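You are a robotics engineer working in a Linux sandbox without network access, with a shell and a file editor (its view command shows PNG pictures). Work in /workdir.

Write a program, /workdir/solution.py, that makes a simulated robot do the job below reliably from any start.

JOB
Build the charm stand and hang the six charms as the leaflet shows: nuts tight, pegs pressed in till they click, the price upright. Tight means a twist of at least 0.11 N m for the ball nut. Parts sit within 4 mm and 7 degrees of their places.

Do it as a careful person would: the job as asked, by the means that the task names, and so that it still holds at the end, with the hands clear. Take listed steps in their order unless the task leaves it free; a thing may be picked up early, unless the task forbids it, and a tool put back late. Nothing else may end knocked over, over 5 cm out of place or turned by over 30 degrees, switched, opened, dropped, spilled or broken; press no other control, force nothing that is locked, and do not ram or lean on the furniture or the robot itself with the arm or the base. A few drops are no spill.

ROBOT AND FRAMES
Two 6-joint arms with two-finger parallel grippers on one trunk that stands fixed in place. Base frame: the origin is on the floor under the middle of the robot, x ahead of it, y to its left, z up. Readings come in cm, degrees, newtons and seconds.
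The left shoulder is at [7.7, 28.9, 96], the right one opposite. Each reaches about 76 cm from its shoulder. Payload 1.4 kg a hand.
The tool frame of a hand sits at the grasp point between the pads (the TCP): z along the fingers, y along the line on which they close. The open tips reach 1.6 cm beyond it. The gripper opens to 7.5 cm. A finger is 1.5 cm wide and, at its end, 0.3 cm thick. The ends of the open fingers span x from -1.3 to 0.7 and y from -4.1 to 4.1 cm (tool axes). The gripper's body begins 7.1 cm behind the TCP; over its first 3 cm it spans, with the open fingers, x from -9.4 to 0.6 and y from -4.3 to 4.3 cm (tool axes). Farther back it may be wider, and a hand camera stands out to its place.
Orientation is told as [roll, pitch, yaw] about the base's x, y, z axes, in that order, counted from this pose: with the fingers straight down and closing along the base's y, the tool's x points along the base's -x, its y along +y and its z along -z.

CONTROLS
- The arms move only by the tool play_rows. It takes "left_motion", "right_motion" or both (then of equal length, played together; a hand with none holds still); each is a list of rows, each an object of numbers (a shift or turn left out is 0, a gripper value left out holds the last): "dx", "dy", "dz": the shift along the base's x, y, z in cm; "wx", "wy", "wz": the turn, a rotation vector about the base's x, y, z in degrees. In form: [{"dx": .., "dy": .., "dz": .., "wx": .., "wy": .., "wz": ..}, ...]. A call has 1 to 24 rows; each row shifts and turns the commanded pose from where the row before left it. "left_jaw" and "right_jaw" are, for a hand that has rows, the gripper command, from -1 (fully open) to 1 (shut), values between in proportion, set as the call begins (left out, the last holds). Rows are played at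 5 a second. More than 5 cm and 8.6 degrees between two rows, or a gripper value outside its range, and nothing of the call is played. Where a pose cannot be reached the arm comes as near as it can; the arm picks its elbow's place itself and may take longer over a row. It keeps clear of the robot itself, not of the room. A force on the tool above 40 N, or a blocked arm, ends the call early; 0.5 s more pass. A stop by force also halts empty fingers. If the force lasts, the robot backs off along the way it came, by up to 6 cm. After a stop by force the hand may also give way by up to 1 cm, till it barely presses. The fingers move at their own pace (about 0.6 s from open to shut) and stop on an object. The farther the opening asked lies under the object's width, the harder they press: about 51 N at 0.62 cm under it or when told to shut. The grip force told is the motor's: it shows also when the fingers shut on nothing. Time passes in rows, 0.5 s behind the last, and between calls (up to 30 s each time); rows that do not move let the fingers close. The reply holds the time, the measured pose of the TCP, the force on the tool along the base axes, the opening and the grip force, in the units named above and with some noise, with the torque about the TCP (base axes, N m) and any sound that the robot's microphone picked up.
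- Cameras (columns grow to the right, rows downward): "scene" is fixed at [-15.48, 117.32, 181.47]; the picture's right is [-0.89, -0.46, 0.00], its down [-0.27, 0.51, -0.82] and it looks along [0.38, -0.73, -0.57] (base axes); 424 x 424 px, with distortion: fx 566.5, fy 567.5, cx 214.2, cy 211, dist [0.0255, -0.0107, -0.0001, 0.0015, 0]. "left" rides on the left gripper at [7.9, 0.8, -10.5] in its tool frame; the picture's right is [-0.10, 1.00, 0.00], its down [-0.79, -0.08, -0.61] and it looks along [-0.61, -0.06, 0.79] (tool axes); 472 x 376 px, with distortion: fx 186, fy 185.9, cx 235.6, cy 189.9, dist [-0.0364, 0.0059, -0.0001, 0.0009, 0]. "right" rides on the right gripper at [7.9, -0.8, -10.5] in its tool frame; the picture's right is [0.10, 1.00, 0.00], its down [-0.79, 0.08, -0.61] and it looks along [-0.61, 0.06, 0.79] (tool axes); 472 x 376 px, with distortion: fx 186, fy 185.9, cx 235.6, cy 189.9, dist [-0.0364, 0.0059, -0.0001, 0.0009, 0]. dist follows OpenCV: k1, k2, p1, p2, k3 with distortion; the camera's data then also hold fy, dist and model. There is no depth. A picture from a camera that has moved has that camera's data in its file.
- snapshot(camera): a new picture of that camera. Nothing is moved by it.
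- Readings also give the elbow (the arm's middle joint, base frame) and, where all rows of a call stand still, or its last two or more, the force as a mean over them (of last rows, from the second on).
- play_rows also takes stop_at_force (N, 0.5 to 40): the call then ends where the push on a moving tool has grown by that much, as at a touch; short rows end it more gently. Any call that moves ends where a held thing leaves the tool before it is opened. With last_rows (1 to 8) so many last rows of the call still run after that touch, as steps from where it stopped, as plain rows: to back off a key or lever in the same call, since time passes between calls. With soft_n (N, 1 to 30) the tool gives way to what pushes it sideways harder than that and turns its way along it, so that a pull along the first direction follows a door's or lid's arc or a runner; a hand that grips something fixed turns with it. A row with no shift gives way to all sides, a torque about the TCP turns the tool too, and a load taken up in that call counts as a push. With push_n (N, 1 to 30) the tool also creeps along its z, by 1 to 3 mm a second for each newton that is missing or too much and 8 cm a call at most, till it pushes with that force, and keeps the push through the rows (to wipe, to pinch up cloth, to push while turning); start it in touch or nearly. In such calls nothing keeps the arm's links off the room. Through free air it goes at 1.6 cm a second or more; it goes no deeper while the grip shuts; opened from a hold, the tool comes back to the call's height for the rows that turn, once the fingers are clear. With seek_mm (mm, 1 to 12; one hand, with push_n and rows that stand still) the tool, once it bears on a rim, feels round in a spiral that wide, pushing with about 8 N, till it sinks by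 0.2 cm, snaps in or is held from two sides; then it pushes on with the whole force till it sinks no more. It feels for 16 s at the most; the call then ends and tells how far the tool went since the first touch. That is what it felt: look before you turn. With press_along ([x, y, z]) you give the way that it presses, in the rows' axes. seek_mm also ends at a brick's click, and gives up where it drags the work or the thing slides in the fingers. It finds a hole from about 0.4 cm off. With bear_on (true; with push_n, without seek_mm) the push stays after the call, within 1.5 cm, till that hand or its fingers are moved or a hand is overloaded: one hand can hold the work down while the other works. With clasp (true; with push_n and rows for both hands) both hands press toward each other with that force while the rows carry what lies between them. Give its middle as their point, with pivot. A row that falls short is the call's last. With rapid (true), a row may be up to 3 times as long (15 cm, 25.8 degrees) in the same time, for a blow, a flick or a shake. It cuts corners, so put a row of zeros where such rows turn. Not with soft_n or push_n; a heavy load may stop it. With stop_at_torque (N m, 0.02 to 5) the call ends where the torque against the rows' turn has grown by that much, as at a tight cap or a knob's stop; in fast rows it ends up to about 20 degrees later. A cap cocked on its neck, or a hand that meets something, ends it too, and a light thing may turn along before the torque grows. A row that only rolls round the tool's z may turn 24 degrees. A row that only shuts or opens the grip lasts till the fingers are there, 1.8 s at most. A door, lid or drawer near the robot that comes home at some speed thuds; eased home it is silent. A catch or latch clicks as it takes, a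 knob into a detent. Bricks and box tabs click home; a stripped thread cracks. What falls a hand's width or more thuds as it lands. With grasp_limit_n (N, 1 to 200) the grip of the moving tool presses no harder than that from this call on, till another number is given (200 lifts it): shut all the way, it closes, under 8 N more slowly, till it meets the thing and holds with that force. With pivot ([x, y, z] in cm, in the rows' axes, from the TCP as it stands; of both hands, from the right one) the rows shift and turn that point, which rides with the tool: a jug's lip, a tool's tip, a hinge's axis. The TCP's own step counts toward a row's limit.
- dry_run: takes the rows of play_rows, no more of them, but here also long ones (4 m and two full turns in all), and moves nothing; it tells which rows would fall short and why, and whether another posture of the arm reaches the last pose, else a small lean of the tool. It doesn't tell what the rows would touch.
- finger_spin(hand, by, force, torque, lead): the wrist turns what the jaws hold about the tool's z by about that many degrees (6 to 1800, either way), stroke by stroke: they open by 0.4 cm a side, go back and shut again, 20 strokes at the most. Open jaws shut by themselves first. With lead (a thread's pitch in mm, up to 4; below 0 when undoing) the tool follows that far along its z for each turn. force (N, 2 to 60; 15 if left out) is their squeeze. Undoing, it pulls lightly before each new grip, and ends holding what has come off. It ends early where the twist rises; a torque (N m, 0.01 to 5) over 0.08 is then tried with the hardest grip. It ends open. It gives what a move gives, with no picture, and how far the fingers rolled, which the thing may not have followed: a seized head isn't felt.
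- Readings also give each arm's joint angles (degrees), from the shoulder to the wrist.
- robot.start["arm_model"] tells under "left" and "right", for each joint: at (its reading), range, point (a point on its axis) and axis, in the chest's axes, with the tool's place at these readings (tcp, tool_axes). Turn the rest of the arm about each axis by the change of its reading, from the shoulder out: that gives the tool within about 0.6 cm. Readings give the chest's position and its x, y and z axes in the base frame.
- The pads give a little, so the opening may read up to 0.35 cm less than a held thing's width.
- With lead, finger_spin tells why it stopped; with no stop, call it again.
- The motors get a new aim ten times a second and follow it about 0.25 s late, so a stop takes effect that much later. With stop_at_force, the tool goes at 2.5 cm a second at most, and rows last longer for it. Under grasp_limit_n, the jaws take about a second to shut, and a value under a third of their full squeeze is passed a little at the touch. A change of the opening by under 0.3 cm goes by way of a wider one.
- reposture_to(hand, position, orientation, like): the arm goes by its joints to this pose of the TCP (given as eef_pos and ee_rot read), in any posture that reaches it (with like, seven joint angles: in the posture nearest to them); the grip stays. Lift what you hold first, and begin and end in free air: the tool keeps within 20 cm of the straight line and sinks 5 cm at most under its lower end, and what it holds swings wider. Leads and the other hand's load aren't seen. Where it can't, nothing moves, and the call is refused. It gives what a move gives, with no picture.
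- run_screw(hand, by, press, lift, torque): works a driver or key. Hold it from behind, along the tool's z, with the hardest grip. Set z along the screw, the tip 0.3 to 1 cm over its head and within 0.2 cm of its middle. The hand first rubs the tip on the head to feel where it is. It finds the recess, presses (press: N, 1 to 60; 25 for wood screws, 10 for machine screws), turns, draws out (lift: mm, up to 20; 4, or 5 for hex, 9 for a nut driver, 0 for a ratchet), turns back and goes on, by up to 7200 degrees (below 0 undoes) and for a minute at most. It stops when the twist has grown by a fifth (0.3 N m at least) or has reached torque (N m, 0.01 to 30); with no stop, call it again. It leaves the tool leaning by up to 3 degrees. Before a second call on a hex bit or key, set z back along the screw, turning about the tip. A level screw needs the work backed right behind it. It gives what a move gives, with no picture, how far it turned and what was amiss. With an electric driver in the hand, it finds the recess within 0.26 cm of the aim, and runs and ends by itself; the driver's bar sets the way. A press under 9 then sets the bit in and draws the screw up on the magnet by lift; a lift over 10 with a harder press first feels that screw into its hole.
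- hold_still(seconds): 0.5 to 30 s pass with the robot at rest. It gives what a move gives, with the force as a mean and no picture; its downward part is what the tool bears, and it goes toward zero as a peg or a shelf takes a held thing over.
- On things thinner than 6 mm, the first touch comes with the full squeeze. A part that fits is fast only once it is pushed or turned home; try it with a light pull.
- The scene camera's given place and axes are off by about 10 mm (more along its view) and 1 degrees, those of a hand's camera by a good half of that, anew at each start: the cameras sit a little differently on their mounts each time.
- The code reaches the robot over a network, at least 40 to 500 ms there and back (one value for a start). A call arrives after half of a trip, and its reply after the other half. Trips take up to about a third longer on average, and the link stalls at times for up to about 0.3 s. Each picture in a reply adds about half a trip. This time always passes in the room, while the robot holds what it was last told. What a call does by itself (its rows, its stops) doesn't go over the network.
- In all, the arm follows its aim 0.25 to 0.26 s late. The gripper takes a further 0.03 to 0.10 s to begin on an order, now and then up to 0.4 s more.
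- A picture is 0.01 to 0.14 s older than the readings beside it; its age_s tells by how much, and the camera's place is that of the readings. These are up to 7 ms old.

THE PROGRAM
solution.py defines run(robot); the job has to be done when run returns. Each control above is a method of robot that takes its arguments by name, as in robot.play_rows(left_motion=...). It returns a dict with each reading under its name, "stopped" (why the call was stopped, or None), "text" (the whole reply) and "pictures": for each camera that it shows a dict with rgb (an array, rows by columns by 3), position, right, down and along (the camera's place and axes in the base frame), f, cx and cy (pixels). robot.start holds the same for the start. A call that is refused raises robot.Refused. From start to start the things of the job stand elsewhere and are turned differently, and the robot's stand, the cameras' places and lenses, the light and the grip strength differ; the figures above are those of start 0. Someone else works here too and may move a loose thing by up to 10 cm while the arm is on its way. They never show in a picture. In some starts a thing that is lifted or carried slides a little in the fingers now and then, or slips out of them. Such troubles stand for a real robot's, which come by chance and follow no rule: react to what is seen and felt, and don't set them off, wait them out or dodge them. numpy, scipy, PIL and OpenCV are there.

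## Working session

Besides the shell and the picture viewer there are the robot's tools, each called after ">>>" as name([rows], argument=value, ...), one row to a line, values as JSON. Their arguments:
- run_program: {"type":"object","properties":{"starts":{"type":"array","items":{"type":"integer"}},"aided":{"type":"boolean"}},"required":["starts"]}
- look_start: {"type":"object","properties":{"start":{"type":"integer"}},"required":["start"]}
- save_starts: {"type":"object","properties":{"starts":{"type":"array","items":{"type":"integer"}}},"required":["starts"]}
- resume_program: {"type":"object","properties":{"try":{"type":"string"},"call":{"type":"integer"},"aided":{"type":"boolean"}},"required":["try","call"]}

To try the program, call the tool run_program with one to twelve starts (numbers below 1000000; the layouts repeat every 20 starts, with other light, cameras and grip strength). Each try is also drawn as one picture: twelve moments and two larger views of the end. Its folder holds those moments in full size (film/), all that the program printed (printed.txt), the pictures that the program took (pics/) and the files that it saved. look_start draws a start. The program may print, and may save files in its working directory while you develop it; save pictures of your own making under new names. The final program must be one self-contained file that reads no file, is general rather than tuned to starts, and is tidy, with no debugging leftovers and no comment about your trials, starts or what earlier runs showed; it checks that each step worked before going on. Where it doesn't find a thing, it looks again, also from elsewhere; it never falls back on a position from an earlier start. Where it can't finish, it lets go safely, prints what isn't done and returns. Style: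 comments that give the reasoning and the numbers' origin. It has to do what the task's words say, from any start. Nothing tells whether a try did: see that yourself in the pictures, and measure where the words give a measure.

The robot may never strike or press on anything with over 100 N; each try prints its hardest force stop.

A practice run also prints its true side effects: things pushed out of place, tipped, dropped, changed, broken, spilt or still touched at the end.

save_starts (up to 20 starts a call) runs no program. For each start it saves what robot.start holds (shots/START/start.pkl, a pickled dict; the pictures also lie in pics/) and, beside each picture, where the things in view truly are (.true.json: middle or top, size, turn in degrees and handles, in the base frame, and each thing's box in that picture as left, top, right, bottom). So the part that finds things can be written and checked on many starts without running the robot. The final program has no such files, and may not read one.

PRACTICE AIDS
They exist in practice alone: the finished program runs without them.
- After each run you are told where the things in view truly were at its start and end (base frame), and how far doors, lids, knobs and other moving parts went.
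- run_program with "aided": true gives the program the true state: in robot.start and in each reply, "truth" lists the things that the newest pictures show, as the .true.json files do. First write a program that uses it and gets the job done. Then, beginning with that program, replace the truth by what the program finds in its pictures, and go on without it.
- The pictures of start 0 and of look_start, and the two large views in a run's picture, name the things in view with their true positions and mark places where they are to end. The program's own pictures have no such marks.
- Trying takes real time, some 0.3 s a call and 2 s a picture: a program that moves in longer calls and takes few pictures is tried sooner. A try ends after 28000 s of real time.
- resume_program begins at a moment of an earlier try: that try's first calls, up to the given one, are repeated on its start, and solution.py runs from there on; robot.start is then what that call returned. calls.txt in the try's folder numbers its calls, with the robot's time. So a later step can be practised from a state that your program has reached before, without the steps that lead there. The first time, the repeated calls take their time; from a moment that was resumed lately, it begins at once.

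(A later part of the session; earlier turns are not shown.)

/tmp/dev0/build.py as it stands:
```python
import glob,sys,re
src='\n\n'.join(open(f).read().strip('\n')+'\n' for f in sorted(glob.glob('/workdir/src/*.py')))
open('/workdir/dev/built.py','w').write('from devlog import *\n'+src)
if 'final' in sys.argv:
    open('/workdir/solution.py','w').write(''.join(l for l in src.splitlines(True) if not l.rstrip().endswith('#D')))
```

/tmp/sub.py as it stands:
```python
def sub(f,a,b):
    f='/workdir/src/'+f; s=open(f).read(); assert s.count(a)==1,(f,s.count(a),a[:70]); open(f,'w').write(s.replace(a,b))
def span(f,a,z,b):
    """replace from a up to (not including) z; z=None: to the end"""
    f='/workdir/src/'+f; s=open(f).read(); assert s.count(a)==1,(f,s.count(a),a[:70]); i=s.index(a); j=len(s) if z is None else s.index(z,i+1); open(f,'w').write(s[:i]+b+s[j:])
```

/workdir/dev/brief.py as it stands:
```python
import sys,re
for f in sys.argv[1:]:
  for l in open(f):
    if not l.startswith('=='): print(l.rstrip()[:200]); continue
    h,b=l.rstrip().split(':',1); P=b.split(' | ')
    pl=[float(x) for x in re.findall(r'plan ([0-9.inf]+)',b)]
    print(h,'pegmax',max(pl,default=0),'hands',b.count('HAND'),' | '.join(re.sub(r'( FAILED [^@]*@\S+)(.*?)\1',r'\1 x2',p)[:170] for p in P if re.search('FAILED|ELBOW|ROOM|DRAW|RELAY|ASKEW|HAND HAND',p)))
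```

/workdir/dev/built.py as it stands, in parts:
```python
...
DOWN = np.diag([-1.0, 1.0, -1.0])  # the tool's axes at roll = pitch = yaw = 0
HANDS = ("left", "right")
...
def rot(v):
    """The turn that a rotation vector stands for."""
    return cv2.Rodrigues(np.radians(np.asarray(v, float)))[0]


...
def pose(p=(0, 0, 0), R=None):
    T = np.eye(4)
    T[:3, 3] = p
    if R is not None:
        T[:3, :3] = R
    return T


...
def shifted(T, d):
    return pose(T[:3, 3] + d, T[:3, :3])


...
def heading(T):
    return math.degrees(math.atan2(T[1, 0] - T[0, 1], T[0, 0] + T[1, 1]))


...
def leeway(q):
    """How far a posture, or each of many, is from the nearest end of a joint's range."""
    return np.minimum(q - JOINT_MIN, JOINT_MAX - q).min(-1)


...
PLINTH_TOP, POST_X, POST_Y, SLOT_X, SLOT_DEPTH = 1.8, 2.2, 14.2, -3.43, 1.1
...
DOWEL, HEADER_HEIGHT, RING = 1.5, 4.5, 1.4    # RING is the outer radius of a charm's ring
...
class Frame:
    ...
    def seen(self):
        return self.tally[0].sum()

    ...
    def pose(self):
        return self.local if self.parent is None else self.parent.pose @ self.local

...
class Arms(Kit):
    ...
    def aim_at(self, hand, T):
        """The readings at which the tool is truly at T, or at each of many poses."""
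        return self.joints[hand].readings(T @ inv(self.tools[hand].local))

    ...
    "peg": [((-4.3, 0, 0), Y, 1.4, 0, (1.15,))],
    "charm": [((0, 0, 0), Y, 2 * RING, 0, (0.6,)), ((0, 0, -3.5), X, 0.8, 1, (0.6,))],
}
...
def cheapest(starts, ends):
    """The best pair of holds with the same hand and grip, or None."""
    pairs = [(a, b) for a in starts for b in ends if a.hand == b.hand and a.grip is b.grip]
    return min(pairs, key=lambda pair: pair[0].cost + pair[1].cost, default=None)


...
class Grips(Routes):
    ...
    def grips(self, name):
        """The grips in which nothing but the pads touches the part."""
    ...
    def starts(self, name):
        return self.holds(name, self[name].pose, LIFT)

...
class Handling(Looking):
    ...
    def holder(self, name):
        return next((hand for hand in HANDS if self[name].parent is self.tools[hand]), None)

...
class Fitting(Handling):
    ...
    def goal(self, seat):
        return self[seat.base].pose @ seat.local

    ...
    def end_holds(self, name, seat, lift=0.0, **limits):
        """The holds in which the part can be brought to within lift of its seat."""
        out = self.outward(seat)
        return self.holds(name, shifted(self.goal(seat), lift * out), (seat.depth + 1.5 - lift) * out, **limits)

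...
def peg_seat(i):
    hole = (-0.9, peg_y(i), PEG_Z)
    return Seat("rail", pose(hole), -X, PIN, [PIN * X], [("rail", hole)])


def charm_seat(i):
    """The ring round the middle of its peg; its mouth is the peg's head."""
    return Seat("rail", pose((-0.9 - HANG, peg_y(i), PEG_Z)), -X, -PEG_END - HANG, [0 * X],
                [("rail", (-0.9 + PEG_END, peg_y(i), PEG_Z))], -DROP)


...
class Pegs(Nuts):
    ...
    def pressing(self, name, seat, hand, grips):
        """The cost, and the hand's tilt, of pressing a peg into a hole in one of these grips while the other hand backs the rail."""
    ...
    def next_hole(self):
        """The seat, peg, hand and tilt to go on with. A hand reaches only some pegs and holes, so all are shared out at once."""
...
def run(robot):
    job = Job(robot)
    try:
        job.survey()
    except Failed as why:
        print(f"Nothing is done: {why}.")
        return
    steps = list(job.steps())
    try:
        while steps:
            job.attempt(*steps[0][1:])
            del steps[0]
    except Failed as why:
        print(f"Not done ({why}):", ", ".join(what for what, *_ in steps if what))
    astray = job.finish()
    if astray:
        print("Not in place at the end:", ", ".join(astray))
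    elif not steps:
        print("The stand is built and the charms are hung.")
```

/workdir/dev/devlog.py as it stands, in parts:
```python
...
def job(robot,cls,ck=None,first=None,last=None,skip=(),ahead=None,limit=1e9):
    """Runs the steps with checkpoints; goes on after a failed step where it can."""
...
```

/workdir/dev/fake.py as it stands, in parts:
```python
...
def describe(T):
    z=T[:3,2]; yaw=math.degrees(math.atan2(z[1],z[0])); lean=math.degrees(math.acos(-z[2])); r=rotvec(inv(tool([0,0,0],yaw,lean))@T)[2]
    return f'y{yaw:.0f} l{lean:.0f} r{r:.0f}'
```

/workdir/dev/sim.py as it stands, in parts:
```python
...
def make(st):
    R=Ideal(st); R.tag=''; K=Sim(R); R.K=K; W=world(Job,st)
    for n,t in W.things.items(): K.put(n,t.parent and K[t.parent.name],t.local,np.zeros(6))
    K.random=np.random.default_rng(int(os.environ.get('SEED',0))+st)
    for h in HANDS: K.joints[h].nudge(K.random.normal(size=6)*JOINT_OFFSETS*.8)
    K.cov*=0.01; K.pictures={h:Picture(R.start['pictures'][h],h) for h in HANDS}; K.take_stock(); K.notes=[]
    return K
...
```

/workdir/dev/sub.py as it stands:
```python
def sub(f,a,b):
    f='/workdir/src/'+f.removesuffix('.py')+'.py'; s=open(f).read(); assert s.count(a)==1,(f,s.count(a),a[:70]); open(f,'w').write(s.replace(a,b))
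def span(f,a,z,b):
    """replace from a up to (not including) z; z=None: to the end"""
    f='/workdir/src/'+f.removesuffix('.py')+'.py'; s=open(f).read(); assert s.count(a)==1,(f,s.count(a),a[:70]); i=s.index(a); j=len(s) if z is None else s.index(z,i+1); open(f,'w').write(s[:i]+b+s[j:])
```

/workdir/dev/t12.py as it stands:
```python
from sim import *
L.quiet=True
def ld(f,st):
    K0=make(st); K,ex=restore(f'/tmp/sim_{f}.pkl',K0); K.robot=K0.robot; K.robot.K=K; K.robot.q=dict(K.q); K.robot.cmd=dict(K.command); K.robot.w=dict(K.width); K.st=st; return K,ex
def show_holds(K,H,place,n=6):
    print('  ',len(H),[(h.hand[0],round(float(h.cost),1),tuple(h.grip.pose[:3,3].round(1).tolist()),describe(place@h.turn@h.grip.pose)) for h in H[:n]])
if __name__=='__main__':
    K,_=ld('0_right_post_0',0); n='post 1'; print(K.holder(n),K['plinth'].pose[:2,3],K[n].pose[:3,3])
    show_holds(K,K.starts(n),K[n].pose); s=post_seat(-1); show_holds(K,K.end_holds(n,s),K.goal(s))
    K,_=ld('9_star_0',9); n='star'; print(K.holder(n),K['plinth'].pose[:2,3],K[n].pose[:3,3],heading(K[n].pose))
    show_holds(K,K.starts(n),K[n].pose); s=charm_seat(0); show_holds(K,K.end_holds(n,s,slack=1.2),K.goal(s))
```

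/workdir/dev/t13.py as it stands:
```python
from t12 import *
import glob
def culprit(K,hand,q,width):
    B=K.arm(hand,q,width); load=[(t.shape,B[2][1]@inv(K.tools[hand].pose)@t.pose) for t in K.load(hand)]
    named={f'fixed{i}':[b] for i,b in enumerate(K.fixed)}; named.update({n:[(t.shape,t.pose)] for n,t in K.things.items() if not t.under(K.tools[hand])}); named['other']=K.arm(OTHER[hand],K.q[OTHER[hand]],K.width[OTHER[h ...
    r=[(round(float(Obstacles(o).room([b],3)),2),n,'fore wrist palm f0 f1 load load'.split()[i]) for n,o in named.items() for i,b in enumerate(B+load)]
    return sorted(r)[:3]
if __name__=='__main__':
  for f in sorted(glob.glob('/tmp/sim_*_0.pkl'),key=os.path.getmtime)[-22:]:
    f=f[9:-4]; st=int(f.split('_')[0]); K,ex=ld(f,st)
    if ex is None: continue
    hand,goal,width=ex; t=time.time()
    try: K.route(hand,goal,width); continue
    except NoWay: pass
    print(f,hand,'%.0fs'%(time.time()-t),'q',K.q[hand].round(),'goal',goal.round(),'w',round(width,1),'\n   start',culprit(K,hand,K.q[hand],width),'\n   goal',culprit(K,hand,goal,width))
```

View /workdir/v/a.png

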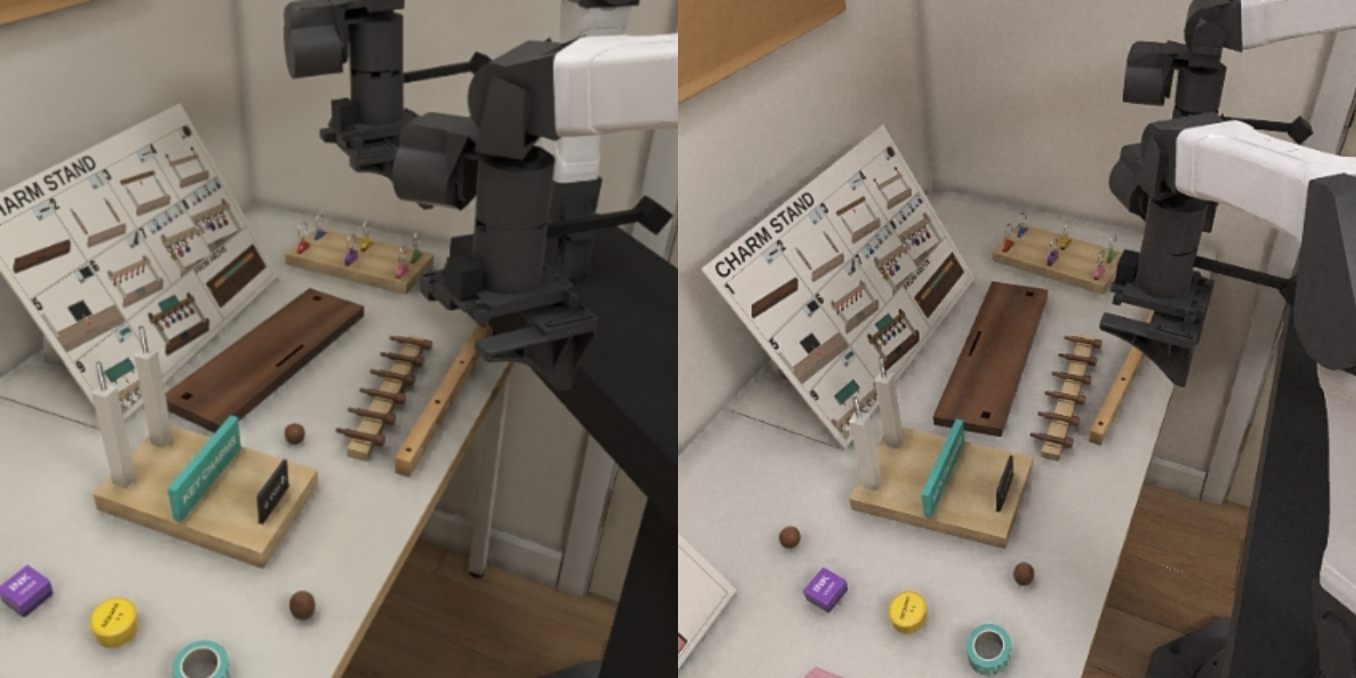

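```bash
cd /workdir; python3 - <<'E'
import sys; sys.path.insert(0,'/workdir/dev')
from sub import *
sub('60_grips','''    "charm": [((0, 0, 0), Y, 2 * RING, 0, (0.6,)), ((0, 0, -3.5), X, 0.8, 1, (0.6,))],''','''    "charm": [((0, 0, 0), rot(tilt * X) @ Y, 2 * RING, abs(tilt) / 12, (0.6,)) for tilt in (0, 24, -24)]
    + [((0, 0, -3.5), X, 0.8, 1, (0.6,))],''')
E
python3 dev/build.py; cd dev; cat > t30.py <<'E'
from t13 import *
K,ex=ld('12_house_0',12); n='house'
show_holds(K,K.starts(n),K[n].pose)
s=charm_seat(5); show_holds(K,K.end_holds(n,s,slack=1.2),K.goal(s),30)
print(cheapest(K.starts(n),K.end_holds(n,s,slack=1.2)) is not None)
K=make(5)
P=K['plinth'].pose; print(P[:3,3],heading(P))
for h in HANDS:
  for flip in (0,180):
    for side in (-20,-10,0,10,20):
      for tilt in (0,):
        T=P@pose((-4.37,0,PLINTH_TOP+0.6),rot([side,0,0])@rot([0,0,90+flip])@DOWN)
        q=K.aim_at(h,T); print(h,flip,side,q.round(),leeway(q).round())
E
timeout 200 python3 t30.py; (SKIP="left nut t,right nut t" timeout 400 python3 sim.py 4 > /tmp/s2.txt 2>&1); cat /tmp/s2.txt; python3 brief.py /tmp/s1.txt
```

```text
   12 [('r', 2.3, (-0.5, -0.1, 0.3), 'y26 l54 r30'), ('r', 2.3, (-0.5, -0.1, 0.3), 'y29 l50 r32'), ('r', 2.3, (-0.4, -0.2, 0.4), 'y33 l46 r35'), ('r', 2.3, (0.4, 0.2, 0.4), 'y33 l46 r35'), ('r', 2.3, (0.5, 0.1, 0.3), 'y29 l50 r32'), ('r', 2.3, (0.5, 0.1, 0.3), 'y26 l54 r30')]
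   80 [('r', 0.6, (-0.5, 0.0, 0.3), 'y3 l50 r0'), ('r', 0.6, (0.5, 0.0, 0.3), 'y3 l50 r-0'), ('r', 0.8, (0.6, 0.0, 0.0), 'y3 l80 r-0'), ('r', 0.8, (-0.6, 0.0, 0.0), 'y3 l80 r-0'), ('r', 0.8, (0.6, 0.0, 0.2), 'y3 l60 r-0'), ('r', 0.8, (-0.6, 0.0, 0.2), 'y3 l60 r0'), ('r', 0.8, (-0.6, 0.0, 0.1), 'y3 l70 r-0'), ('r', 0.8, (0.6, 0.0, 0.1), 'y3 l70 r-0'), ('l', 1.3, (0.6, 0.0, -0.1), 'y3 l90 r-0'), ('l', 1.3, (-0.6, 0.0, -0.1), 'y3 l90 r0'), ('r', 1.9, (-0.4, 0.0, 0.4), 'y3 l40 r0'), ('r', 1.9, (0.4, 0.0, 0.4), 'y3 l40 r-0'), ('l', 1.9, (0.6, 0.0, 0.0), 'y3 l80 r-0'), ('l', 1.9, (-0.6, 0.0, 0.0), 'y3 l80 r-0'), ('l', 1.9, (-0.6, 0.0, -0.2), 'y3 l100 r-0'), ('l', 1.9, (0.6, 0.0, -0.2), 'y3 l100 r0'), ('r', 2.8, (-0.6, -0.0, 0.1), 'y9 l76 r25'), ('r', 2.8, (0.6, 0.0, 0.1), 'y9 l76 r25'), ('r', 2.8, (-0.6, -0.1, 0.1), 'y12 l72 r25'), ('r', 2.8, (0.6, 0.1, 0.1), 'y12 l72 r25'), ('r', 2.8, (-0.6, -0.0, 0.0), 'y7 l81 r24'), ('r', 2.8, (0.6, 0.0, 0.0), 'y7 l81 r24'), ('r', 2.9, (-0.5, -0.1, 0.3), 'y19 l58 r29'), ('r', 2.9, (0.5, 0.1, 0.3), 'y19 l58 r29'), ('r', 2.9, (-0.5, -0.1, 0.3), 'y22 l54 r30'), ('r', 2.9, (0.5, 0.1, 0.3), 'y22 l54 r30'), ('r', 2.9, (0.6, 0.1, 0.2), 'y14 l67 r26'), ('r', 2.9, (-0.6, -0.1, 0.2), 'y14 l67 r26'), ('r', 2.9, (-0.6, -0.1, 0.2), 'y16 l63 r27'), ('r', 2.9, (0.6, 0.1, 0.2), 'y16 l63 r27')]
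True
[ 56.9 -11.1  74. ] -172.0
left 0 -20 [ 42.  89.  14.  92. 101. -39.] -7.0
left 0 -10 [ 40.  88.  14.  85.  95. -42.] -7.0
left 0 0 [ 39.  87.  14.  79.  88. -44.] -7.0
left 0 10 [ 37.  86.  14.  72.  81. -45.] -7.0
left 0 20 [ 35.  86.  14.  65.  74. -45.] -7.0
left 180 -20 [ 37.  86.  14.  94. 102. 136.] -20.0
left 180 -10 [ 36.  86.  14.  86.  96. 133.] -17.0
left 180 0 [ 34.  86.  14.  79.  88. 131.] -15.0
left 180 10 [ 32.  87.  14.  72.  81. 130.] -14.0
left 180 20 [ 30.  89.  14.  64.  72. 129.] -13.0
right 0 -20 [10. 88. 14. 74. 69. 95.] -8.0
right 0 -10 [13. 87. 14. 75. 79. 97.] -8.0
right 0 0 [ 15.  86.  14.  77.  89. 100.] -8.0
right 0 10 [ 18.  85.  14.  79.  99. 103.] -8.0
right 0 20 [ 21.  85.  14.  82. 109. 107.] -8.0
right 180 -20 [ 18.  85.  14.  74.  70. -77.] -8.0
right 180 -10 [ 21.  85.  14.  75.  80. -74.] -8.0
right 180 0 [ 24.  86.  14.  77.  89. -72.] -8.0
right 180 10 [ 26.  87.  14.  79.  99. -69.] -8.0
right 180 20 [ 29.  88.  14.  81. 108. -66.] -8.0
== 4 calls 282 looks 219 clock 927 cpu 186: left post: r0.5 e98 | DRAW: plinth [ 44. -39.] -52 (6.7) -> [ 41. -36.] -61 (1.0) | right post: r1.0 e127 | rail: r1.7 e69 e73 ROOM -3.35 | left nut on: r1.0 e70 | right nut on: r0.8 e112 | price: r0.8 e135 | peg 1: hole 6 peg 5 tilt 0.8 plan 4.8 FAILED no way to hold it @press_peg>fetch>chain_of hole 6 peg 5 tilt 0.8 plan 5.0 FAILED no way to hold it @press_peg>fetch>chain_of | peg 2: hole 6 peg 5 tilt 0.8 plan 4.8 FAILED no way to hold it @press_peg>fetch>chain_of hole 6 peg 5 tilt 0.8 plan 5.0 FAILED no way to hold it @press_peg>fetch>chain_of | peg 3: hole 6 peg 5 tilt 0.8 plan 4.8 FAILED no way to hold it @press_peg>fetch>chain_of hole 6 peg 5 tilt 0.8 plan 8.0 FAILED no way to hold it @press_peg>fetch>chain_of | peg 4: hole 6 peg 5 tilt 0.8 plan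 4.8 FAILED no way to hold it @press_peg>fetch>chain_of hole 6 peg 2 tilt 0.8 plan 11.9 FAILED no way to hold it @press_peg>fetch>chain_of | peg 5: hole 6 peg 5 tilt 0.8 plan 4.8 FAILED no way to hold it @press_peg>fetch>chain_of hole 6 peg 5 tilt 0.8 plan 4.9 FAILED no way to hold it @press_peg>fetch>chain_of | peg 6: hole 6 peg 5 tilt 0.8 plan 4.8 FAILED no way to hold it @press_peg>fetch>chain_of hole 6 peg 5 tilt 0.8 plan 5.0 FAILED no way to hold it @press_peg>fetch>chain_of | star: r3.7 | flower: r0.5 ASKEW -6 | cloud: r0.3 | butterfly: r0.3 | tree: r3.0 ASKEW -12 | house: r0.3 | header: r0.2 e100
== 15 calls 390 looks 265 clock 1290 cpu 95 pegmax 10.7 hands 6 DRAW: plinth [ 66. -15.] 4 (9.4) -> [ 64. -15.] -2 (6.3) | DRAW: kit rack [52. 10.] 6 (0.8) -> [49.  9.] 12 (-3.2) | DRAW: plinth [ 64. -15.] -2 (6.3) -> [ 64. -13.] -2 (5.6) | peg 2: hole 6 peg 0 tilt 0.8 plan 5.5 l2.6 e38 ELBOW | star: r0.3 HAND HAND | tree: r0.3 HAND HAND
== 3 calls 357 looks 253 clock 1186 cpu 108 pegmax 5.5 hands 4 DRAW: plinth [63.  1.] 9 (1.3) -> [61.  1.] 15 (-3.2) | DRAW: kit rack [51. 28.] 7 (0.4) -> [48. 27.] 10 (-3.0) | header: l1.7 HAND FAILED no free way @crown>fetch>hand_over>hand_over>park>route>route HAND e61
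== 11 calls 336 looks 237 clock 1101 cpu 75 pegmax 5.2 hands 3 DRAW: kit rack [59. 26.] -1 (9.8) -> [56. 23.] 20 (1.3)
== 14 calls 319 looks 230 clock 1061 cpu 126 pegmax 4.5 hands 3 header: l1.1 HAND FAILED no free way @crown>fetch>hand_over>hand_over>reach_in>travel>travel>route>route HAND e97
```

```bash
cd /workdir/dev; cat > t30.py <<'E'
from t13 import *
K,ex=ld('4_peg_1_0',4)
print('plinth',K['plinth'].pose[:2,3],heading(K['plinth'].pose),'rack',K['peg rack'].pose[:2,3],heading(K['peg rack'].pose))
for i in range(6):
    n=f'peg {i}'; print(n,K[n].pose[:3,3],K.holder(n)); H=K.starts(n)
    for h in HANDS: show_holds(K,[a for a in H if a.hand==h],K[n].pose,2)
L.quiet=False
print(K.next_hole()[1:])
for i in range(6):
  for h in HANDS: print(i,h,K.pressing('peg 0',peg_seat(i),h,None))
L.quiet=True
for f,st in (('3_header_0',3),('14_header_0',14)):
    K,ex=ld(f,st); hand,goal,width=ex
    print(f,hand,K.holder('header'),'q',K.q[hand].round(),'goal',goal.round(),'w',round(width,1),'\n   start',culprit(K,hand,K.q[hand],width),'\n   goal',culprit(K,hand,goal,width))
E
timeout 200 python3 t30.py; python3 brief.py /tmp/s1.txt | tail -1
```

```text
plinth [ 41.47 -36.11] -61.196054387547996 rack [ 32.03 -25.75] -39.0
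peg 0 [ 40.34 -18.96  75.86] None
   2 [('l', 2.6, (-5.1, 0.0, 0.9), 'y-39 l50 r0'), ('l', 2.6, (-5.1, 0.0, -0.9), 'y-39 l50 r-0')]
   8 [('r', 2.6, (-5.1, 0.0, 0.9), 'y-39 l50 r0'), ('r', 2.6, (-5.1, 0.0, -0.9), 'y-39 l50 r-0')]
peg 1 [ 37.69 -22.23  75.86] None
   2 [('l', 2.7, (-5.1, 0.0, 0.9), 'y-39 l50 r0'), ('l', 2.7, (-5.1, 0.0, -0.9), 'y-39 l50 r-0')]
   6 [('r', 2.6, (-5.1, 0.0, 0.9), 'y-39 l50 r0'), ('r', 2.6, (-5.1, 0.0, -0.9), 'y-39 l50 r-0')]
peg 2 [ 35.05 -25.49  75.86] None
   2 [('l', 3.0, (-5.1, 0.0, 0.9), 'y-39 l50 r0'), ('l', 3.0, (-5.1, 0.0, -0.9), 'y-39 l50 r-0')]
   6 [('r', 3.3, (-5.1, 0.0, -0.9), 'y-39 l50 r-0'), ('r', 3.3, (-5.1, 0.0, 0.9), 'y-39 l50 r0')]
peg 3 [ 32.41 -28.76  75.86] None
   0 []
   0 []
peg 4 [ 29.77 -32.02  75.86] None
   0 []
   0 []
peg 5 [ 27.12 -35.28  75.86] None
   0 []
   0 []
  peg plans [[7.6, 4.5, 99.0, 99.0, 11.7, 11.8], [99.0, 99.0, 99.0, 99.0, 99.0, 99.0]] [[2.6, 2.7, 3.0, 9.0, 9.0, 9.0], [2.6, 2.6, 3.3, 9.0, 9.0, 9.0]]
('peg 5', 'left', np.float64(0.8))
0 left (np.float64(2.888051693777684), 0.8)
0 right (99.0, 0.0)
1 left (np.float64(2.2292460039724062), 0.8)
1 right (99.0, 0.0)
2 left (np.float64(2.29007917399639), 0.8)
2 right (99.0, 0.0)
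3 left (np.float64(2.6589262076203473), 0.8)
3 right (99.0, 0.0)
4 left (np.float64(3.4208899342784678), 0.8)
4 right (99.0, 0.0)
5 left (np.float64(4.813846357954783), 0.8)
5 right (99.0, 0.0)
3_header_0 left right q [ 67.  67.  79. -71. 162. -91.] goal [-20. -18. 108.  72.  72. -40.] w 2.9 
   start [(0.95, 'header', 'f0'), (1.25, 'header', 'f1'), (2.19, 'fixed0', 'wrist')] 
   goal [(3.0, 'butterfly', 'f0'), (3.0, 'butterfly', 'f1'), (3.0, 'butterfly', 'fore')]
14_header_0 right left q [-19. -20. 108.  73.  68. -39.] goal [ 57.   2. 145.  -8. 110. -80.] w 6.6 
   start [(3.0, 'butterfly', 'f0'), (3.0, 'butterfly', 'f1'), (3.0, 'butterfly', 'fore')] 
   goal [(1.34, 'other', 'f1'), (1.86, 'header', 'f1'), (2.73, 'header', 'f0')]
== 18 calls 346 looks 245 clock 1132 cpu 96 pegmax 5.3 hands 3 DRAW: plinth [ 65. -11.] 0 (5.0) -> [64. -4.] 3 (0.2) | DRAW: plinth [64. -4.] 3 (0.2) -> [63. -4.] 3 (-0.5)
```

```bash
cd /workdir/dev; cat > t30.py <<'E'
from t13 import *
K,ex=ld('4_peg_1_0',4)
for n in ('peg 0','peg 3','peg 5'):
  place=K[n].pose; seen=set()
  for grip in K.grips(n):
   for turn in SYMMETRY['peg']:
    T=place@turn@grip.pose
    if abs(T[2,1])>.3 or T[2,2]>-.1: continue
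    for h in HANDS:
        q=K.aim_at(h,T); sp=min(leeway(q),leeway(K.aim_at(h,shifted(T,LIFT))))
        if sp>-3 and (h,describe(T)) not in seen and abs(T[2,1])<.1:
            seen.add((h,describe(T))); th=K.things.pop(n); c=culprit(K,h,q,grip.width+GAP); K.things[n]=th
            print(n,h,describe(T),q.round(),round(float(sp)),c[:2])
E
timeout 200 python3 t30.py | cut -c1-170
```

```text
peg 0 right y0 l0 r39 [ 18.  36. 110.  35.  89.  53.] 44 [(-2.28, 'other', 'palm'), (-0.65, 'other', 'wrist')]
peg 0 right y141 l10 r180 [ 14.  41. 102.  43.  82.  48.] 37 [(-0.24, 'other', 'palm'), (0.16, 'peg rack', 'f0')]
peg 0 right y141 l20 r-180 [11. 48. 94. 52. 74. 44.] 29 [(-0.48, 'other', 'palm'), (0.08, 'peg rack', 'f0')]
peg 0 right y141 l30 r-180 [ 8. 56. 84. 62. 68. 39.] 19 [(-0.75, 'other', 'palm'), (0.01, 'peg rack', 'f0')]
peg 0 right y141 l40 r180 [ 6. 65. 73. 73. 63. 33.] 9 [(-0.74, 'other', 'palm'), (-0.02, 'peg rack', 'f0')]
peg 0 right y-174 l0 r45 [  31.   29.  122.   30.   89. -114.] 2 [(-1.08, 'other', 'wrist'), (-0.32, 'other', 'palm')]
peg 0 right y-39 l10 r180 [  36.   29.  126.   24.   99. -109.] 7 [(-0.21, 'other', 'palm'), (-0.21, 'other', 'wrist')]
peg 0 right y-39 l20 r180 [  41.   31.  128.   18.  109. -104.] 12 [(-0.53, 'other', 'palm'), (0.1, 'other', 'wrist')]
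peg 0 right y-39 l30 r180 [  46.   34.  129.   14.  119. -100.] 16 [(-0.65, 'other', 'palm'), (0.3, 'peg rack', 'f0')]
peg 0 right y-39 l40 r180 [ 50.  39. 128.  12. 129. -95.] 20 [(-0.94, 'other', 'palm'), (0.19, 'fixed2', 'f0')]
peg 0 right y-39 l50 r180 [ 53.  46. 126.  11. 139. -91.] 25 [(-1.69, 'fixed2', 'f0'), (-1.69, 'fixed2', 'f1')]
peg 0 right y-39 l60 r180 [ 55.  53. 123.  12. 149. -86.] 25 [(-3.45, 'fixed2', 'f0'), (-3.45, 'fixed2', 'f1')]
peg 0 right y-39 l70 r180 [ 56.  60. 118.  16. 159. -79.] 15 [(-5.05, 'fixed2', 'f0'), (-5.05, 'fixed2', 'f1')]
peg 0 right y-39 l80 r180 [ 57.  69. 109.  29. 168. -67.] 6 [(-6.43, 'fixed2', 'f0'), (-6.43, 'fixed2', 'f1')]
peg 0 left y-39 l80 r0 [ 63.  61. 114. -76. 115.   5.] 10 [(-5.4, 'fixed2', 'palm'), (-0.97, 'fixed0', 'wrist')]
peg 0 right y-39 l80 r0 [ 53.  48. 123.  21. 169.  98.] 5 [(-5.4, 'fixed2', 'palm'), (0.41, 'peg rack', 'f0')]
peg 0 left y-39 l70 r-0 [ 62.  54. 112. -57. 113.   9.] 23 [(-3.14, 'fixed2', 'palm'), (-0.67, 'other', 'f1')]
peg 0 right y-39 l70 r-0 [ 50.  40. 129.  10. 160.  84.] 14 [(-3.14, 'fixed2', 'palm'), (0.45, 'peg rack', 'f0')]
peg 0 left y-39 l60 r0 [ 61.  50. 107. -37. 110.  12.] 24 [(-1.02, 'other', 'palm'), (-0.81, 'other', 'f1')]
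peg 0 right y-39 l60 r0 [ 47.  34. 131.   8. 149.  77.] 25 [(-0.73, 'fixed2', 'palm'), (-0.62, 'other', 'palm')]
peg 0 left y-39 l50 r0 [ 60.  49.  98. -17. 107.  14.] 25 [(-0.95, 'other', 'palm'), (-0.49, 'other', 'f1')]
peg 0 right y-39 l50 r0 [ 42.  30. 131.   9. 139.  72.] 34 [(-0.86, 'other', 'palm'), (-0.44, 'other', 'f0')]
peg 0 left y-39 l40 r0 [ 59.  52.  85.   2. 104.  16.] 26 [(-1.07, 'other', 'palm'), (-0.55, 'other', 'f1')]
peg 0 right y-39 l40 r0 [ 37.  28. 129.  12. 128.  68.] 36 [(-0.14, 'other', 'palm'), (-0.06, 'other', 'wrist')]
peg 0 left y-39 l30 r0 [ 58.  58.  68.  23. 100.  17.] 27 [(-1.11, 'other', 'palm'), (-1.06, 'other', 'wrist')]
peg 0 right y-39 l30 r0 [ 32.  27. 126.  17. 118.  64.] 39 [(-0.41, 'other', 'wrist'), (-0.1, 'other', 'palm')]
peg 0 left y-39 l20 r0 [57. 70. 42. 47. 97. 17.] 16 [(-0.68, 'other', 'wrist'), (-0.56, 'other', 'palm')]
peg 0 right y-39 l20 r0 [ 27.  28. 122.  22. 108.  60.] 43 [(-1.72, 'other', 'palm'), (-1.45, 'other', 'wrist')]
peg 0 right y-39 l10 r-0 [ 22.  31. 116.  28.  98.  56.] 49 [(-2.23, 'other', 'palm'), (-0.91, 'other', 'wrist')]
peg 0 right y0 l0 r-141 [  31.   29.  122.   30.   89. -114.] 2 [(-1.08, 'other', 'wrist'), (-0.32, 'other', 'palm')]
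peg 0 right y141 l40 r-180 [ 6. 65. 73. 73. 63. 33.] 9 [(-0.74, 'other', 'palm'), (-0.02, 'peg rack', 'f0')]
peg 0 right y141 l10 r-180 [ 14.  41. 102.  43.  82.  48.] 37 [(-0.24, 'other', 'palm'), (0.16, 'peg rack', 'f0')]
peg 0 right y-174 l0 r-135 [ 18.  36. 110.  35.  89.  53.] 44 [(-2.28, 'other', 'palm'), (-0.65, 'other', 'wrist')]
peg 0 left y-39 l20 r-0 [57. 70. 42. 47. 97. 17.] 16 [(-0.68, 'other', 'wrist'), (-0.56, 'other', 'palm')]
peg 0 right y-39 l20 r-0 [ 27.  28. 122.  22. 108.  60.] 43 [(-1.72, 'other', 'palm'), (-1.45, 'other', 'wrist')]
peg 0 left y-39 l30 r-0 [ 58.  58.  68.  23. 100.  17.] 27 [(-1.11, 'other', 'palm'), (-1.06, 'other', 'wrist')]
peg 0 right y-39 l30 r-0 [ 32.  27. 126.  17. 118.  64.] 39 [(-0.41, 'other', 'wrist'), (-0.1, 'other', 'palm')]
peg 0 left y-39 l40 r-0 [ 59.  52.  85.   2. 104.  16.] 26 [(-1.07, 'other', 'palm'), (-0.55, 'other', 'f1')]
peg 0 right y-39 l40 r-0 [ 37.  28. 129.  12. 128.  68.] 36 [(-0.14, 'other', 'palm'), (-0.06, 'other', 'wrist')]
peg 0 left y-39 l50 r-0 [ 60.  49.  98. -17. 107.  14.] 25 [(-0.95, 'other', 'palm'), (-0.49, 'other', 'f1')]
peg 0 right y-39 l50 r-0 [ 42.  30. 131.   9. 139.  72.] 34 [(-0.86, 'other', 'palm'), (-0.44, 'other', 'f0')]
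peg 0 left y-39 l60 r-0 [ 61.  50. 107. -37. 110.  12.] 24 [(-1.02, 'other', 'palm'), (-0.81, 'other', 'f1')]
peg 0 right y-39 l60 r-0 [ 47.  34. 131.   8. 149.  77.] 25 [(-0.73, 'fixed2', 'palm'), (-0.62, 'other', 'palm')]
peg 0 left y-39 l80 r-0 [ 63.  61. 114. -76. 115.   5.] 10 [(-5.4, 'fixed2', 'palm'), (-0.97, 'fixed0', 'wrist')]
peg 0 right y-39 l80 r-0 [ 53.  48. 123.  21. 169.  98.] 5 [(-5.4, 'fixed2', 'palm'), (0.41, 'peg rack', 'f0')]
peg 0 right y-39 l80 r-180 [ 57.  69. 109.  29. 168. -67.] 6 [(-6.43, 'fixed2', 'f0'), (-6.43, 'fixed2', 'f1')]
peg 0 right y-39 l20 r-180 [  41.   31.  128.   18.  109. -104.] 12 [(-0.53, 'other', 'palm'), (0.1, 'other', 'wrist')]
peg 3 right y0 l0 r39 [  3.  21. 136.  24.  90.  38.] 29 [(0.31, 'peg rack', 'f0'), (0.31, 'peg rack', 'f1')]
peg 3 right y141 l10 r180 [ -1.  28. 128.  33.  84.  33.] 37 [(0.39, 'peg rack', 'f0'), (0.39, 'peg rack', 'f1')]
peg 3 right y141 l20 r-180 [ -4.  36. 119.  43.  79.  29.] 36 [(-0.85, 'rail', 'wrist'), (-0.07, 'price', 'palm')]
peg 3 right y141 l30 r-180 [ -7.  45. 110.  53.  74.  25.] 28 [(-3.03, 'rail', 'wrist'), (-0.86, 'price', 'palm')]
peg 3 right y141 l40 r180 [ -9.  54. 100.  63.  71.  20.] 18 [(-3.3, 'rail', 'wrist'), (-1.18, 'price', 'palm')]
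peg 3 right y141 l50 r180 [-10.  63.  91.  74.  68.  16.] 8 [(-2.8, 'rail', 'fore'), (-2.67, 'rail', 'wrist')]
peg 3 right y141 l60 r180 [-11.  73.  80.  85.  66.  11.] -2 [(-3.45, 'fixed2', 'f0'), (-3.45, 'fixed2', 'f1')]
peg 3 right y-39 l10 r180 [  27.   11.  155.   11.   99. -119.] -3 [(0.26, 'peg rack', 'f0'), (0.26, 'peg rack', 'f1')]
peg 3 right y-39 l20 r180 [  35.   14.  159.    2.  109. -111.] 5 [(-0.33, 'fixed0', 'palm'), (0.05, 'fixed0', 'wrist')]
peg 3 right y-39 l30 r180 [  42.   20.  160.   -5.  119. -104.] 5 [(-1.94, 'fixed0', 'wrist'), (-0.94, 'fixed0', 'palm')]
peg 3 right y-39 l40 r180 [ 49.  29. 159. -10. 129. -97.] 5 [(-4.11, 'fixed0', 'wrist'), (-1.24, 'fixed0', 'palm')]
peg 3 right y-39 l50 r180 [ 54.  40. 156. -12. 139. -89.] 7 [(-5.48, 'fixed0', 'wrist'), (-4.3, 'fixed0', 'palm')]
peg 3 right y-39 l60 r180 [ 58.  50. 151.  -9. 149. -80.] 11 [(-6.44, 'fixed0', 'wrist'), (-6.1, 'fixed0', 'palm')]
peg 3 right y-39 l70 r180 [ 60.  60. 144.  -1. 158. -70.] 16 [(-7.0, 'fixed0', 'wrist'), (-6.63, 'fixed0', 'palm')]
peg 3 right y-39 l80 r180 [ 60.  70. 134.  17. 166. -53.] 8 [(-7.11, 'fixed0', 'wrist'), (-6.66, 'fixed0', 'palm')]
peg 3 left y-39 l80 r0 [ 78.  66.  95. -61. 129.   9.] 7 [(-5.4, 'fixed2', 'palm'), (-5.36, 'fixed0', 'wrist')]
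peg 3 right y-39 l80 r0 [ 55.  42. 151.   6. 169. 105.] 5 [(-5.9, 'fixed0', 'wrist'), (-5.4, 'fixed2', 'palm')]
peg 3 left y-39 l70 r-0 [ 76.  61.  92. -41. 126.  15.] 9 [(-3.14, 'fixed2', 'palm'), (-2.96, 'fixed0', 'palm')]
peg 3 right y-39 l70 r-0 [ 50.  31. 160. -14. 159.  82.] 5 [(-4.21, 'fixed0', 'wrist'), (-3.14, 'fixed2', 'palm')]
peg 3 left y-39 l60 r0 [ 75.  58.  85. -21. 122.  21.] 10 [(-2.11, 'fixed0', 'palm'), (-1.2, 'fixed0', 'wrist')]
peg 3 right y-39 l60 r0 [ 43.  21. 163. -17. 149.  71.] 2 [(-2.26, 'fixed0', 'wrist'), (-2.11, 'fixed0', 'palm')]
peg 3 left y-39 l50 r0 [ 73.  59.  75.  -1. 117.  24.] 12 [(-2.09, 'fixed0', 'palm'), (-0.03, 'other', 'palm')]
peg 3 right y-39 l50 r0 [ 36.  14. 163. -13. 137.  63.] 2 [(-2.09, 'fixed0', 'palm'), (-0.05, 'fixed0', 'wrist')]
peg 3 left y-39 l40 r0 [ 72.  65.  58.  19. 111.  26.] 13 [(-1.68, 'fixed0', 'palm'), (-0.23, 'other', 'palm')]
peg 3 right y-39 l40 r0 [ 28.   9. 160.  -7. 126.  57.] 5 [(-1.68, 'fixed0', 'palm'), (0.45, 'peg rack', 'f0')]
peg 3 right y-39 l30 r0 [ 20.   8. 156.   0. 115.  51.] 9 [(-0.88, 'fixed0', 'palm'), (0.32, 'peg rack', 'f0')]
peg 3 right y-39 l20 r0 [ 13.  10. 150.   8. 105.  47.] 15 [(0.19, 'peg rack', 'f0'), (0.19, 'peg rack', 'f1')]
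peg 3 right y-39 l10 r-0 [  7.  15. 143.  16.  97.  42.] 22 [(0.23, 'peg rack', 'f0'), (0.23, 'peg rack', 'f1')]
peg 3 right y141 l60 r-180 [-11.  73.  80.  85.  66.  11.] -2 [(-3.45, 'fixed2', 'f0'), (-3.45, 'fixed2', 'f1')]
peg 3 right y141 l50 r-180 [-10.  63.  91.  74.  68.  16.] 8 [(-2.8, 'rail', 'fore'), (-2.67, 'rail', 'wrist')]
peg 3 right y141 l40 r-180 [ -9.  54. 100.  63.  71.  20.] 18 [(-3.3, 'rail', 'wrist'), (-1.18, 'price', 'palm')]
peg 3 right y141 l10 r-180 [ -1.  28. 128.  33.  84.  33.] 37 [(0.39, 'peg rack', 'f0'), (0.39, 'peg rack', 'f1')]
peg 3 right y-174 l0 r-135 [  3.  21. 136.  24.  90.  38.] 29 [(0.31, 'peg rack', 'f0'), (0.31, 'peg rack', 'f1')]
peg 3 right y-39 l20 r-0 [ 13.  10. 150.   8. 105.  47.] 15 [(0.19, 'peg rack', 'f0'), (0.19, 'peg rack', 'f1')]
peg 3 right y-39 l30 r-0 [ 20.   8. 156.   0. 115.  51.] 9 [(-0.88, 'fixed0', 'palm'), (0.32, 'peg rack', 'f0')]
peg 3 left y-39 l40 r-0 [ 72.  65.  58.  19. 111.  26.] 13 [(-1.68, 'fixed0', 'palm'), (-0.23, 'other', 'palm')]
peg 3 right y-39 l40 r-0 [ 28.   9. 160.  -7. 126.  57.] 5 [(-1.68, 'fixed0', 'palm'), (0.45, 'peg rack', 'f0')]
peg 3 left y-39 l50 r-0 [ 73.  59.  75.  -1. 117.  24.] 12 [(-2.09, 'fixed0', 'palm'), (-0.03, 'other', 'palm')]
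peg 3 right y-39 l50 r-0 [ 36.  14. 163. -13. 137.  63.] 2 [(-2.09, 'fixed0', 'palm'), (-0.05, 'fixed0', 'wrist')]
peg 3 left y-39 l60 r-0 [ 75.  58.  85. -21. 122.  21.] 10 [(-2.11, 'fixed0', 'palm'), (-1.2, 'fixed0', 'wrist')]
peg 3 right y-39 l60 r-0 [ 43.  21. 163. -17. 149.  71.] 2 [(-2.26, 'fixed0', 'wrist'), (-2.11, 'fixed0', 'palm')]
peg 3 left y-39 l80 r-0 [ 78.  66.  95. -61. 129.   9.] 7 [(-5.4, 'fixed2', 'palm'), (-5.36, 'fixed0', 'wrist')]
peg 3 right y-39 l80 r-0 [ 55.  42. 151.   6. 169. 105.] 5 [(-5.9, 'fixed0', 'wrist'), (-5.4, 'fixed2', 'palm')]
peg 3 right y-39 l80 r-180 [ 60.  70. 134.  17. 166. -53.] 8 [(-7.11, 'fixed0', 'wrist'), (-6.66, 'fixed0', 'palm')]
peg 3 right y-39 l20 r-180 [  35.   14.  159.    2.  109. -111.] 5 [(-0.33, 'fixed0', 'palm'), (0.05, 'fixed0', 'wrist')]
peg 5 right y0 l0 r39 [-14.  13. 147.  21.  90.  21.] 18 [(-1.29, 'fixed0', 'palm'), (0.21, 'peg rack', 'f1')]
peg 5 right y141 l10 r180 [-17.  22. 138.  30.  86.  18.] 27 [(-1.37, 'rail', 'wrist'), (0.16, 'peg rack', 'f1')]
peg 5 right y141 l20 r-180 [-19.  31. 129.  40.  83.  15.] 36 [(-3.22, 'rail', 'wrist'), (-0.13, 'post 1', 'palm')]
peg 5 right y141 l30 r-180 [-21.  41. 119.  50.  81.  12.] 30 [(-3.26, 'rail', 'wrist'), (-2.11, 'rail', 'palm')]
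peg 5 right y141 l40 r180 [-22.  50. 110.  60.  79.  10.] 21 [(-2.92, 'rail', 'wrist'), (-0.77, 'plinth', 'palm')]
peg 5 right y141 l50 r180 [-23.  60. 100.  70.  78.   7.] 12 [(-1.69, 'fixed2', 'f0'), (-1.69, 'fixed2', 'f1')]
peg 5 right y141 l60 r180 [-23.  69.  91.  80.  76.   4.] 3 [(-3.45, 'fixed2', 'f0'), (-3.45, 'fixed2', 'f1')]
peg 5 right y-39 l70 r180 [ 68.  69. 155.  -6. 154. -54.] 4 [(-11.48, 'fixed0', 'palm'), (-10.47, 'fixed0', 'wrist')]
peg 5 right y-39 l80 r180 [ 68.  80. 143.  15. 160. -35.] 14 [(-12.0, 'fixed0', 'wrist'), (-11.94, 'fixed0', 'palm')]
peg 5 left y-39 l80 r0 [ 85.  73.  74. -46. 136.  11.] 0 [(-8.46, 'fixed0', 'wrist'), (-6.93, 'fixed0', 'palm')]
peg 5 left y-39 l70 r-0 [ 84.  69.  70. -26. 133.  19.] 1 [(-7.03, 'fixed0', 'palm'), (-5.95, 'fixed0', 'wrist')]
peg 5 left y-39 l60 r0 [ 82.  69.  61.  -5. 128.  26.] 3 [(-7.4, 'fixed0', 'palm'), (-3.54, 'fixed0', 'wrist')]
peg 5 left y-39 l50 r0 [ 80.  74.  44.  17. 122.  30.] 5 [(-7.38, 'fixed0', 'palm'), (-1.4, 'fixed0', 'wrist')]
peg 5 right y-39 l20 r0 [ -5.  -2. 164.   2. 101.  29.] 1 [(-4.25, 'fixed0', 'palm'), (0.19, 'peg rack', 'f0')]
peg 5 right y-39 l10 r-0 [-10.   5. 156.  11.  95.  25.] 9 [(-3.09, 'fixed0', 'palm'), (0.23, 'peg rack', 'f0')]
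peg 5 right y141 l60 r-180 [-23.  69.  91.  80.  76.   4.] 3 [(-3.45, 'fixed2', 'f0'), (-3.45, 'fixed2', 'f1')]
peg 5 right y141 l50 r-180 [-23.  60. 100.  70.  78.   7.] 12 [(-1.69, 'fixed2', 'f0'), (-1.69, 'fixed2', 'f1')]
peg 5 right y141 l40 r-180 [-22.  50. 110.  60.  79.  10.] 21 [(-2.92, 'rail', 'wrist'), (-0.77, 'plinth', 'palm')]
peg 5 right y141 l10 r-180 [-17.  22. 138.  30.  86.  18.] 27 [(-1.37, 'rail', 'wrist'), (0.16, 'peg rack', 'f1')]
peg 5 right y-174 l0 r-135 [-14.  13. 147.  21.  90.  21.] 18 [(-1.29, 'fixed0', 'palm'), (0.21, 'peg rack', 'f1')]
peg 5 right y-39 l20 r-0 [ -5.  -2. 164.   2. 101.  29.] 1 [(-4.25, 'fixed0', 'palm'), (0.19, 'peg rack', 'f0')]
peg 5 left y-39 l50 r-0 [ 80.  74.  44.  17. 122.  30.] 5 [(-7.38, 'fixed0', 'palm'), (-1.4, 'fixed0', 'wrist')]
peg 5 left y-39 l60 r-0 [ 82.  69.  61.  -5. 128.  26.] 3 [(-7.4, 'fixed0', 'palm'), (-3.54, 'fixed0', 'wrist')]
peg 5 left y-39 l80 r-0 [ 85.  73.  74. -46. 136.  11.] 0 [(-8.46, 'fixed0', 'wrist'), (-6.93, 'fixed0', 'palm')]
peg 5 right y-39 l80 r-180 [ 68.  80. 143.  15. 160. -35.] 14 [(-12.0, 'fixed0', 'wrist'), (-11.94, 'fixed0', 'palm')]
```

```bash
cd /workdir; python3 - <<'E'
import sys; sys.path.insert(0,'/workdir/dev')
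from sub import *
sub('90_job','''    if astray:
        print("Not in place at the end:", ", ".join(astray))
    elif not steps:''','''    for flaw in job.flaws + [f"the {name} isn't seen in its place" for name in astray]:
        print("Not done:", flaw)
    if not (steps or job.flaws or astray):''')
E
python3 dev/build.py; rm -rf runs/*/pics runs/03[0-7]_*/o; df -h /workdir | tail -1; rm -rf /tmp/src_043; cp -r src /tmp/src_043
cat > solution.py <<'E'
import sys; sys.path.insert(0,'/workdir/dev')
from built import *
@guarded
def run(robot): job(robot,Job,limit=6300)
E
mkdir -p /tmp/bg && cp dev/*.py /tmp/bg/ && cd /tmp/bg && (sleep 200; SEED=100 SKIP="left nut t,right nut t" nice -n 19 python3 sim.py 2 6 8 10 17 19 12 5 > /tmp/s3.txt 2>&1) > /dev/null 2>&1 &
```

```text
/dev/vda        252G  9.6G   72G  12% /
```

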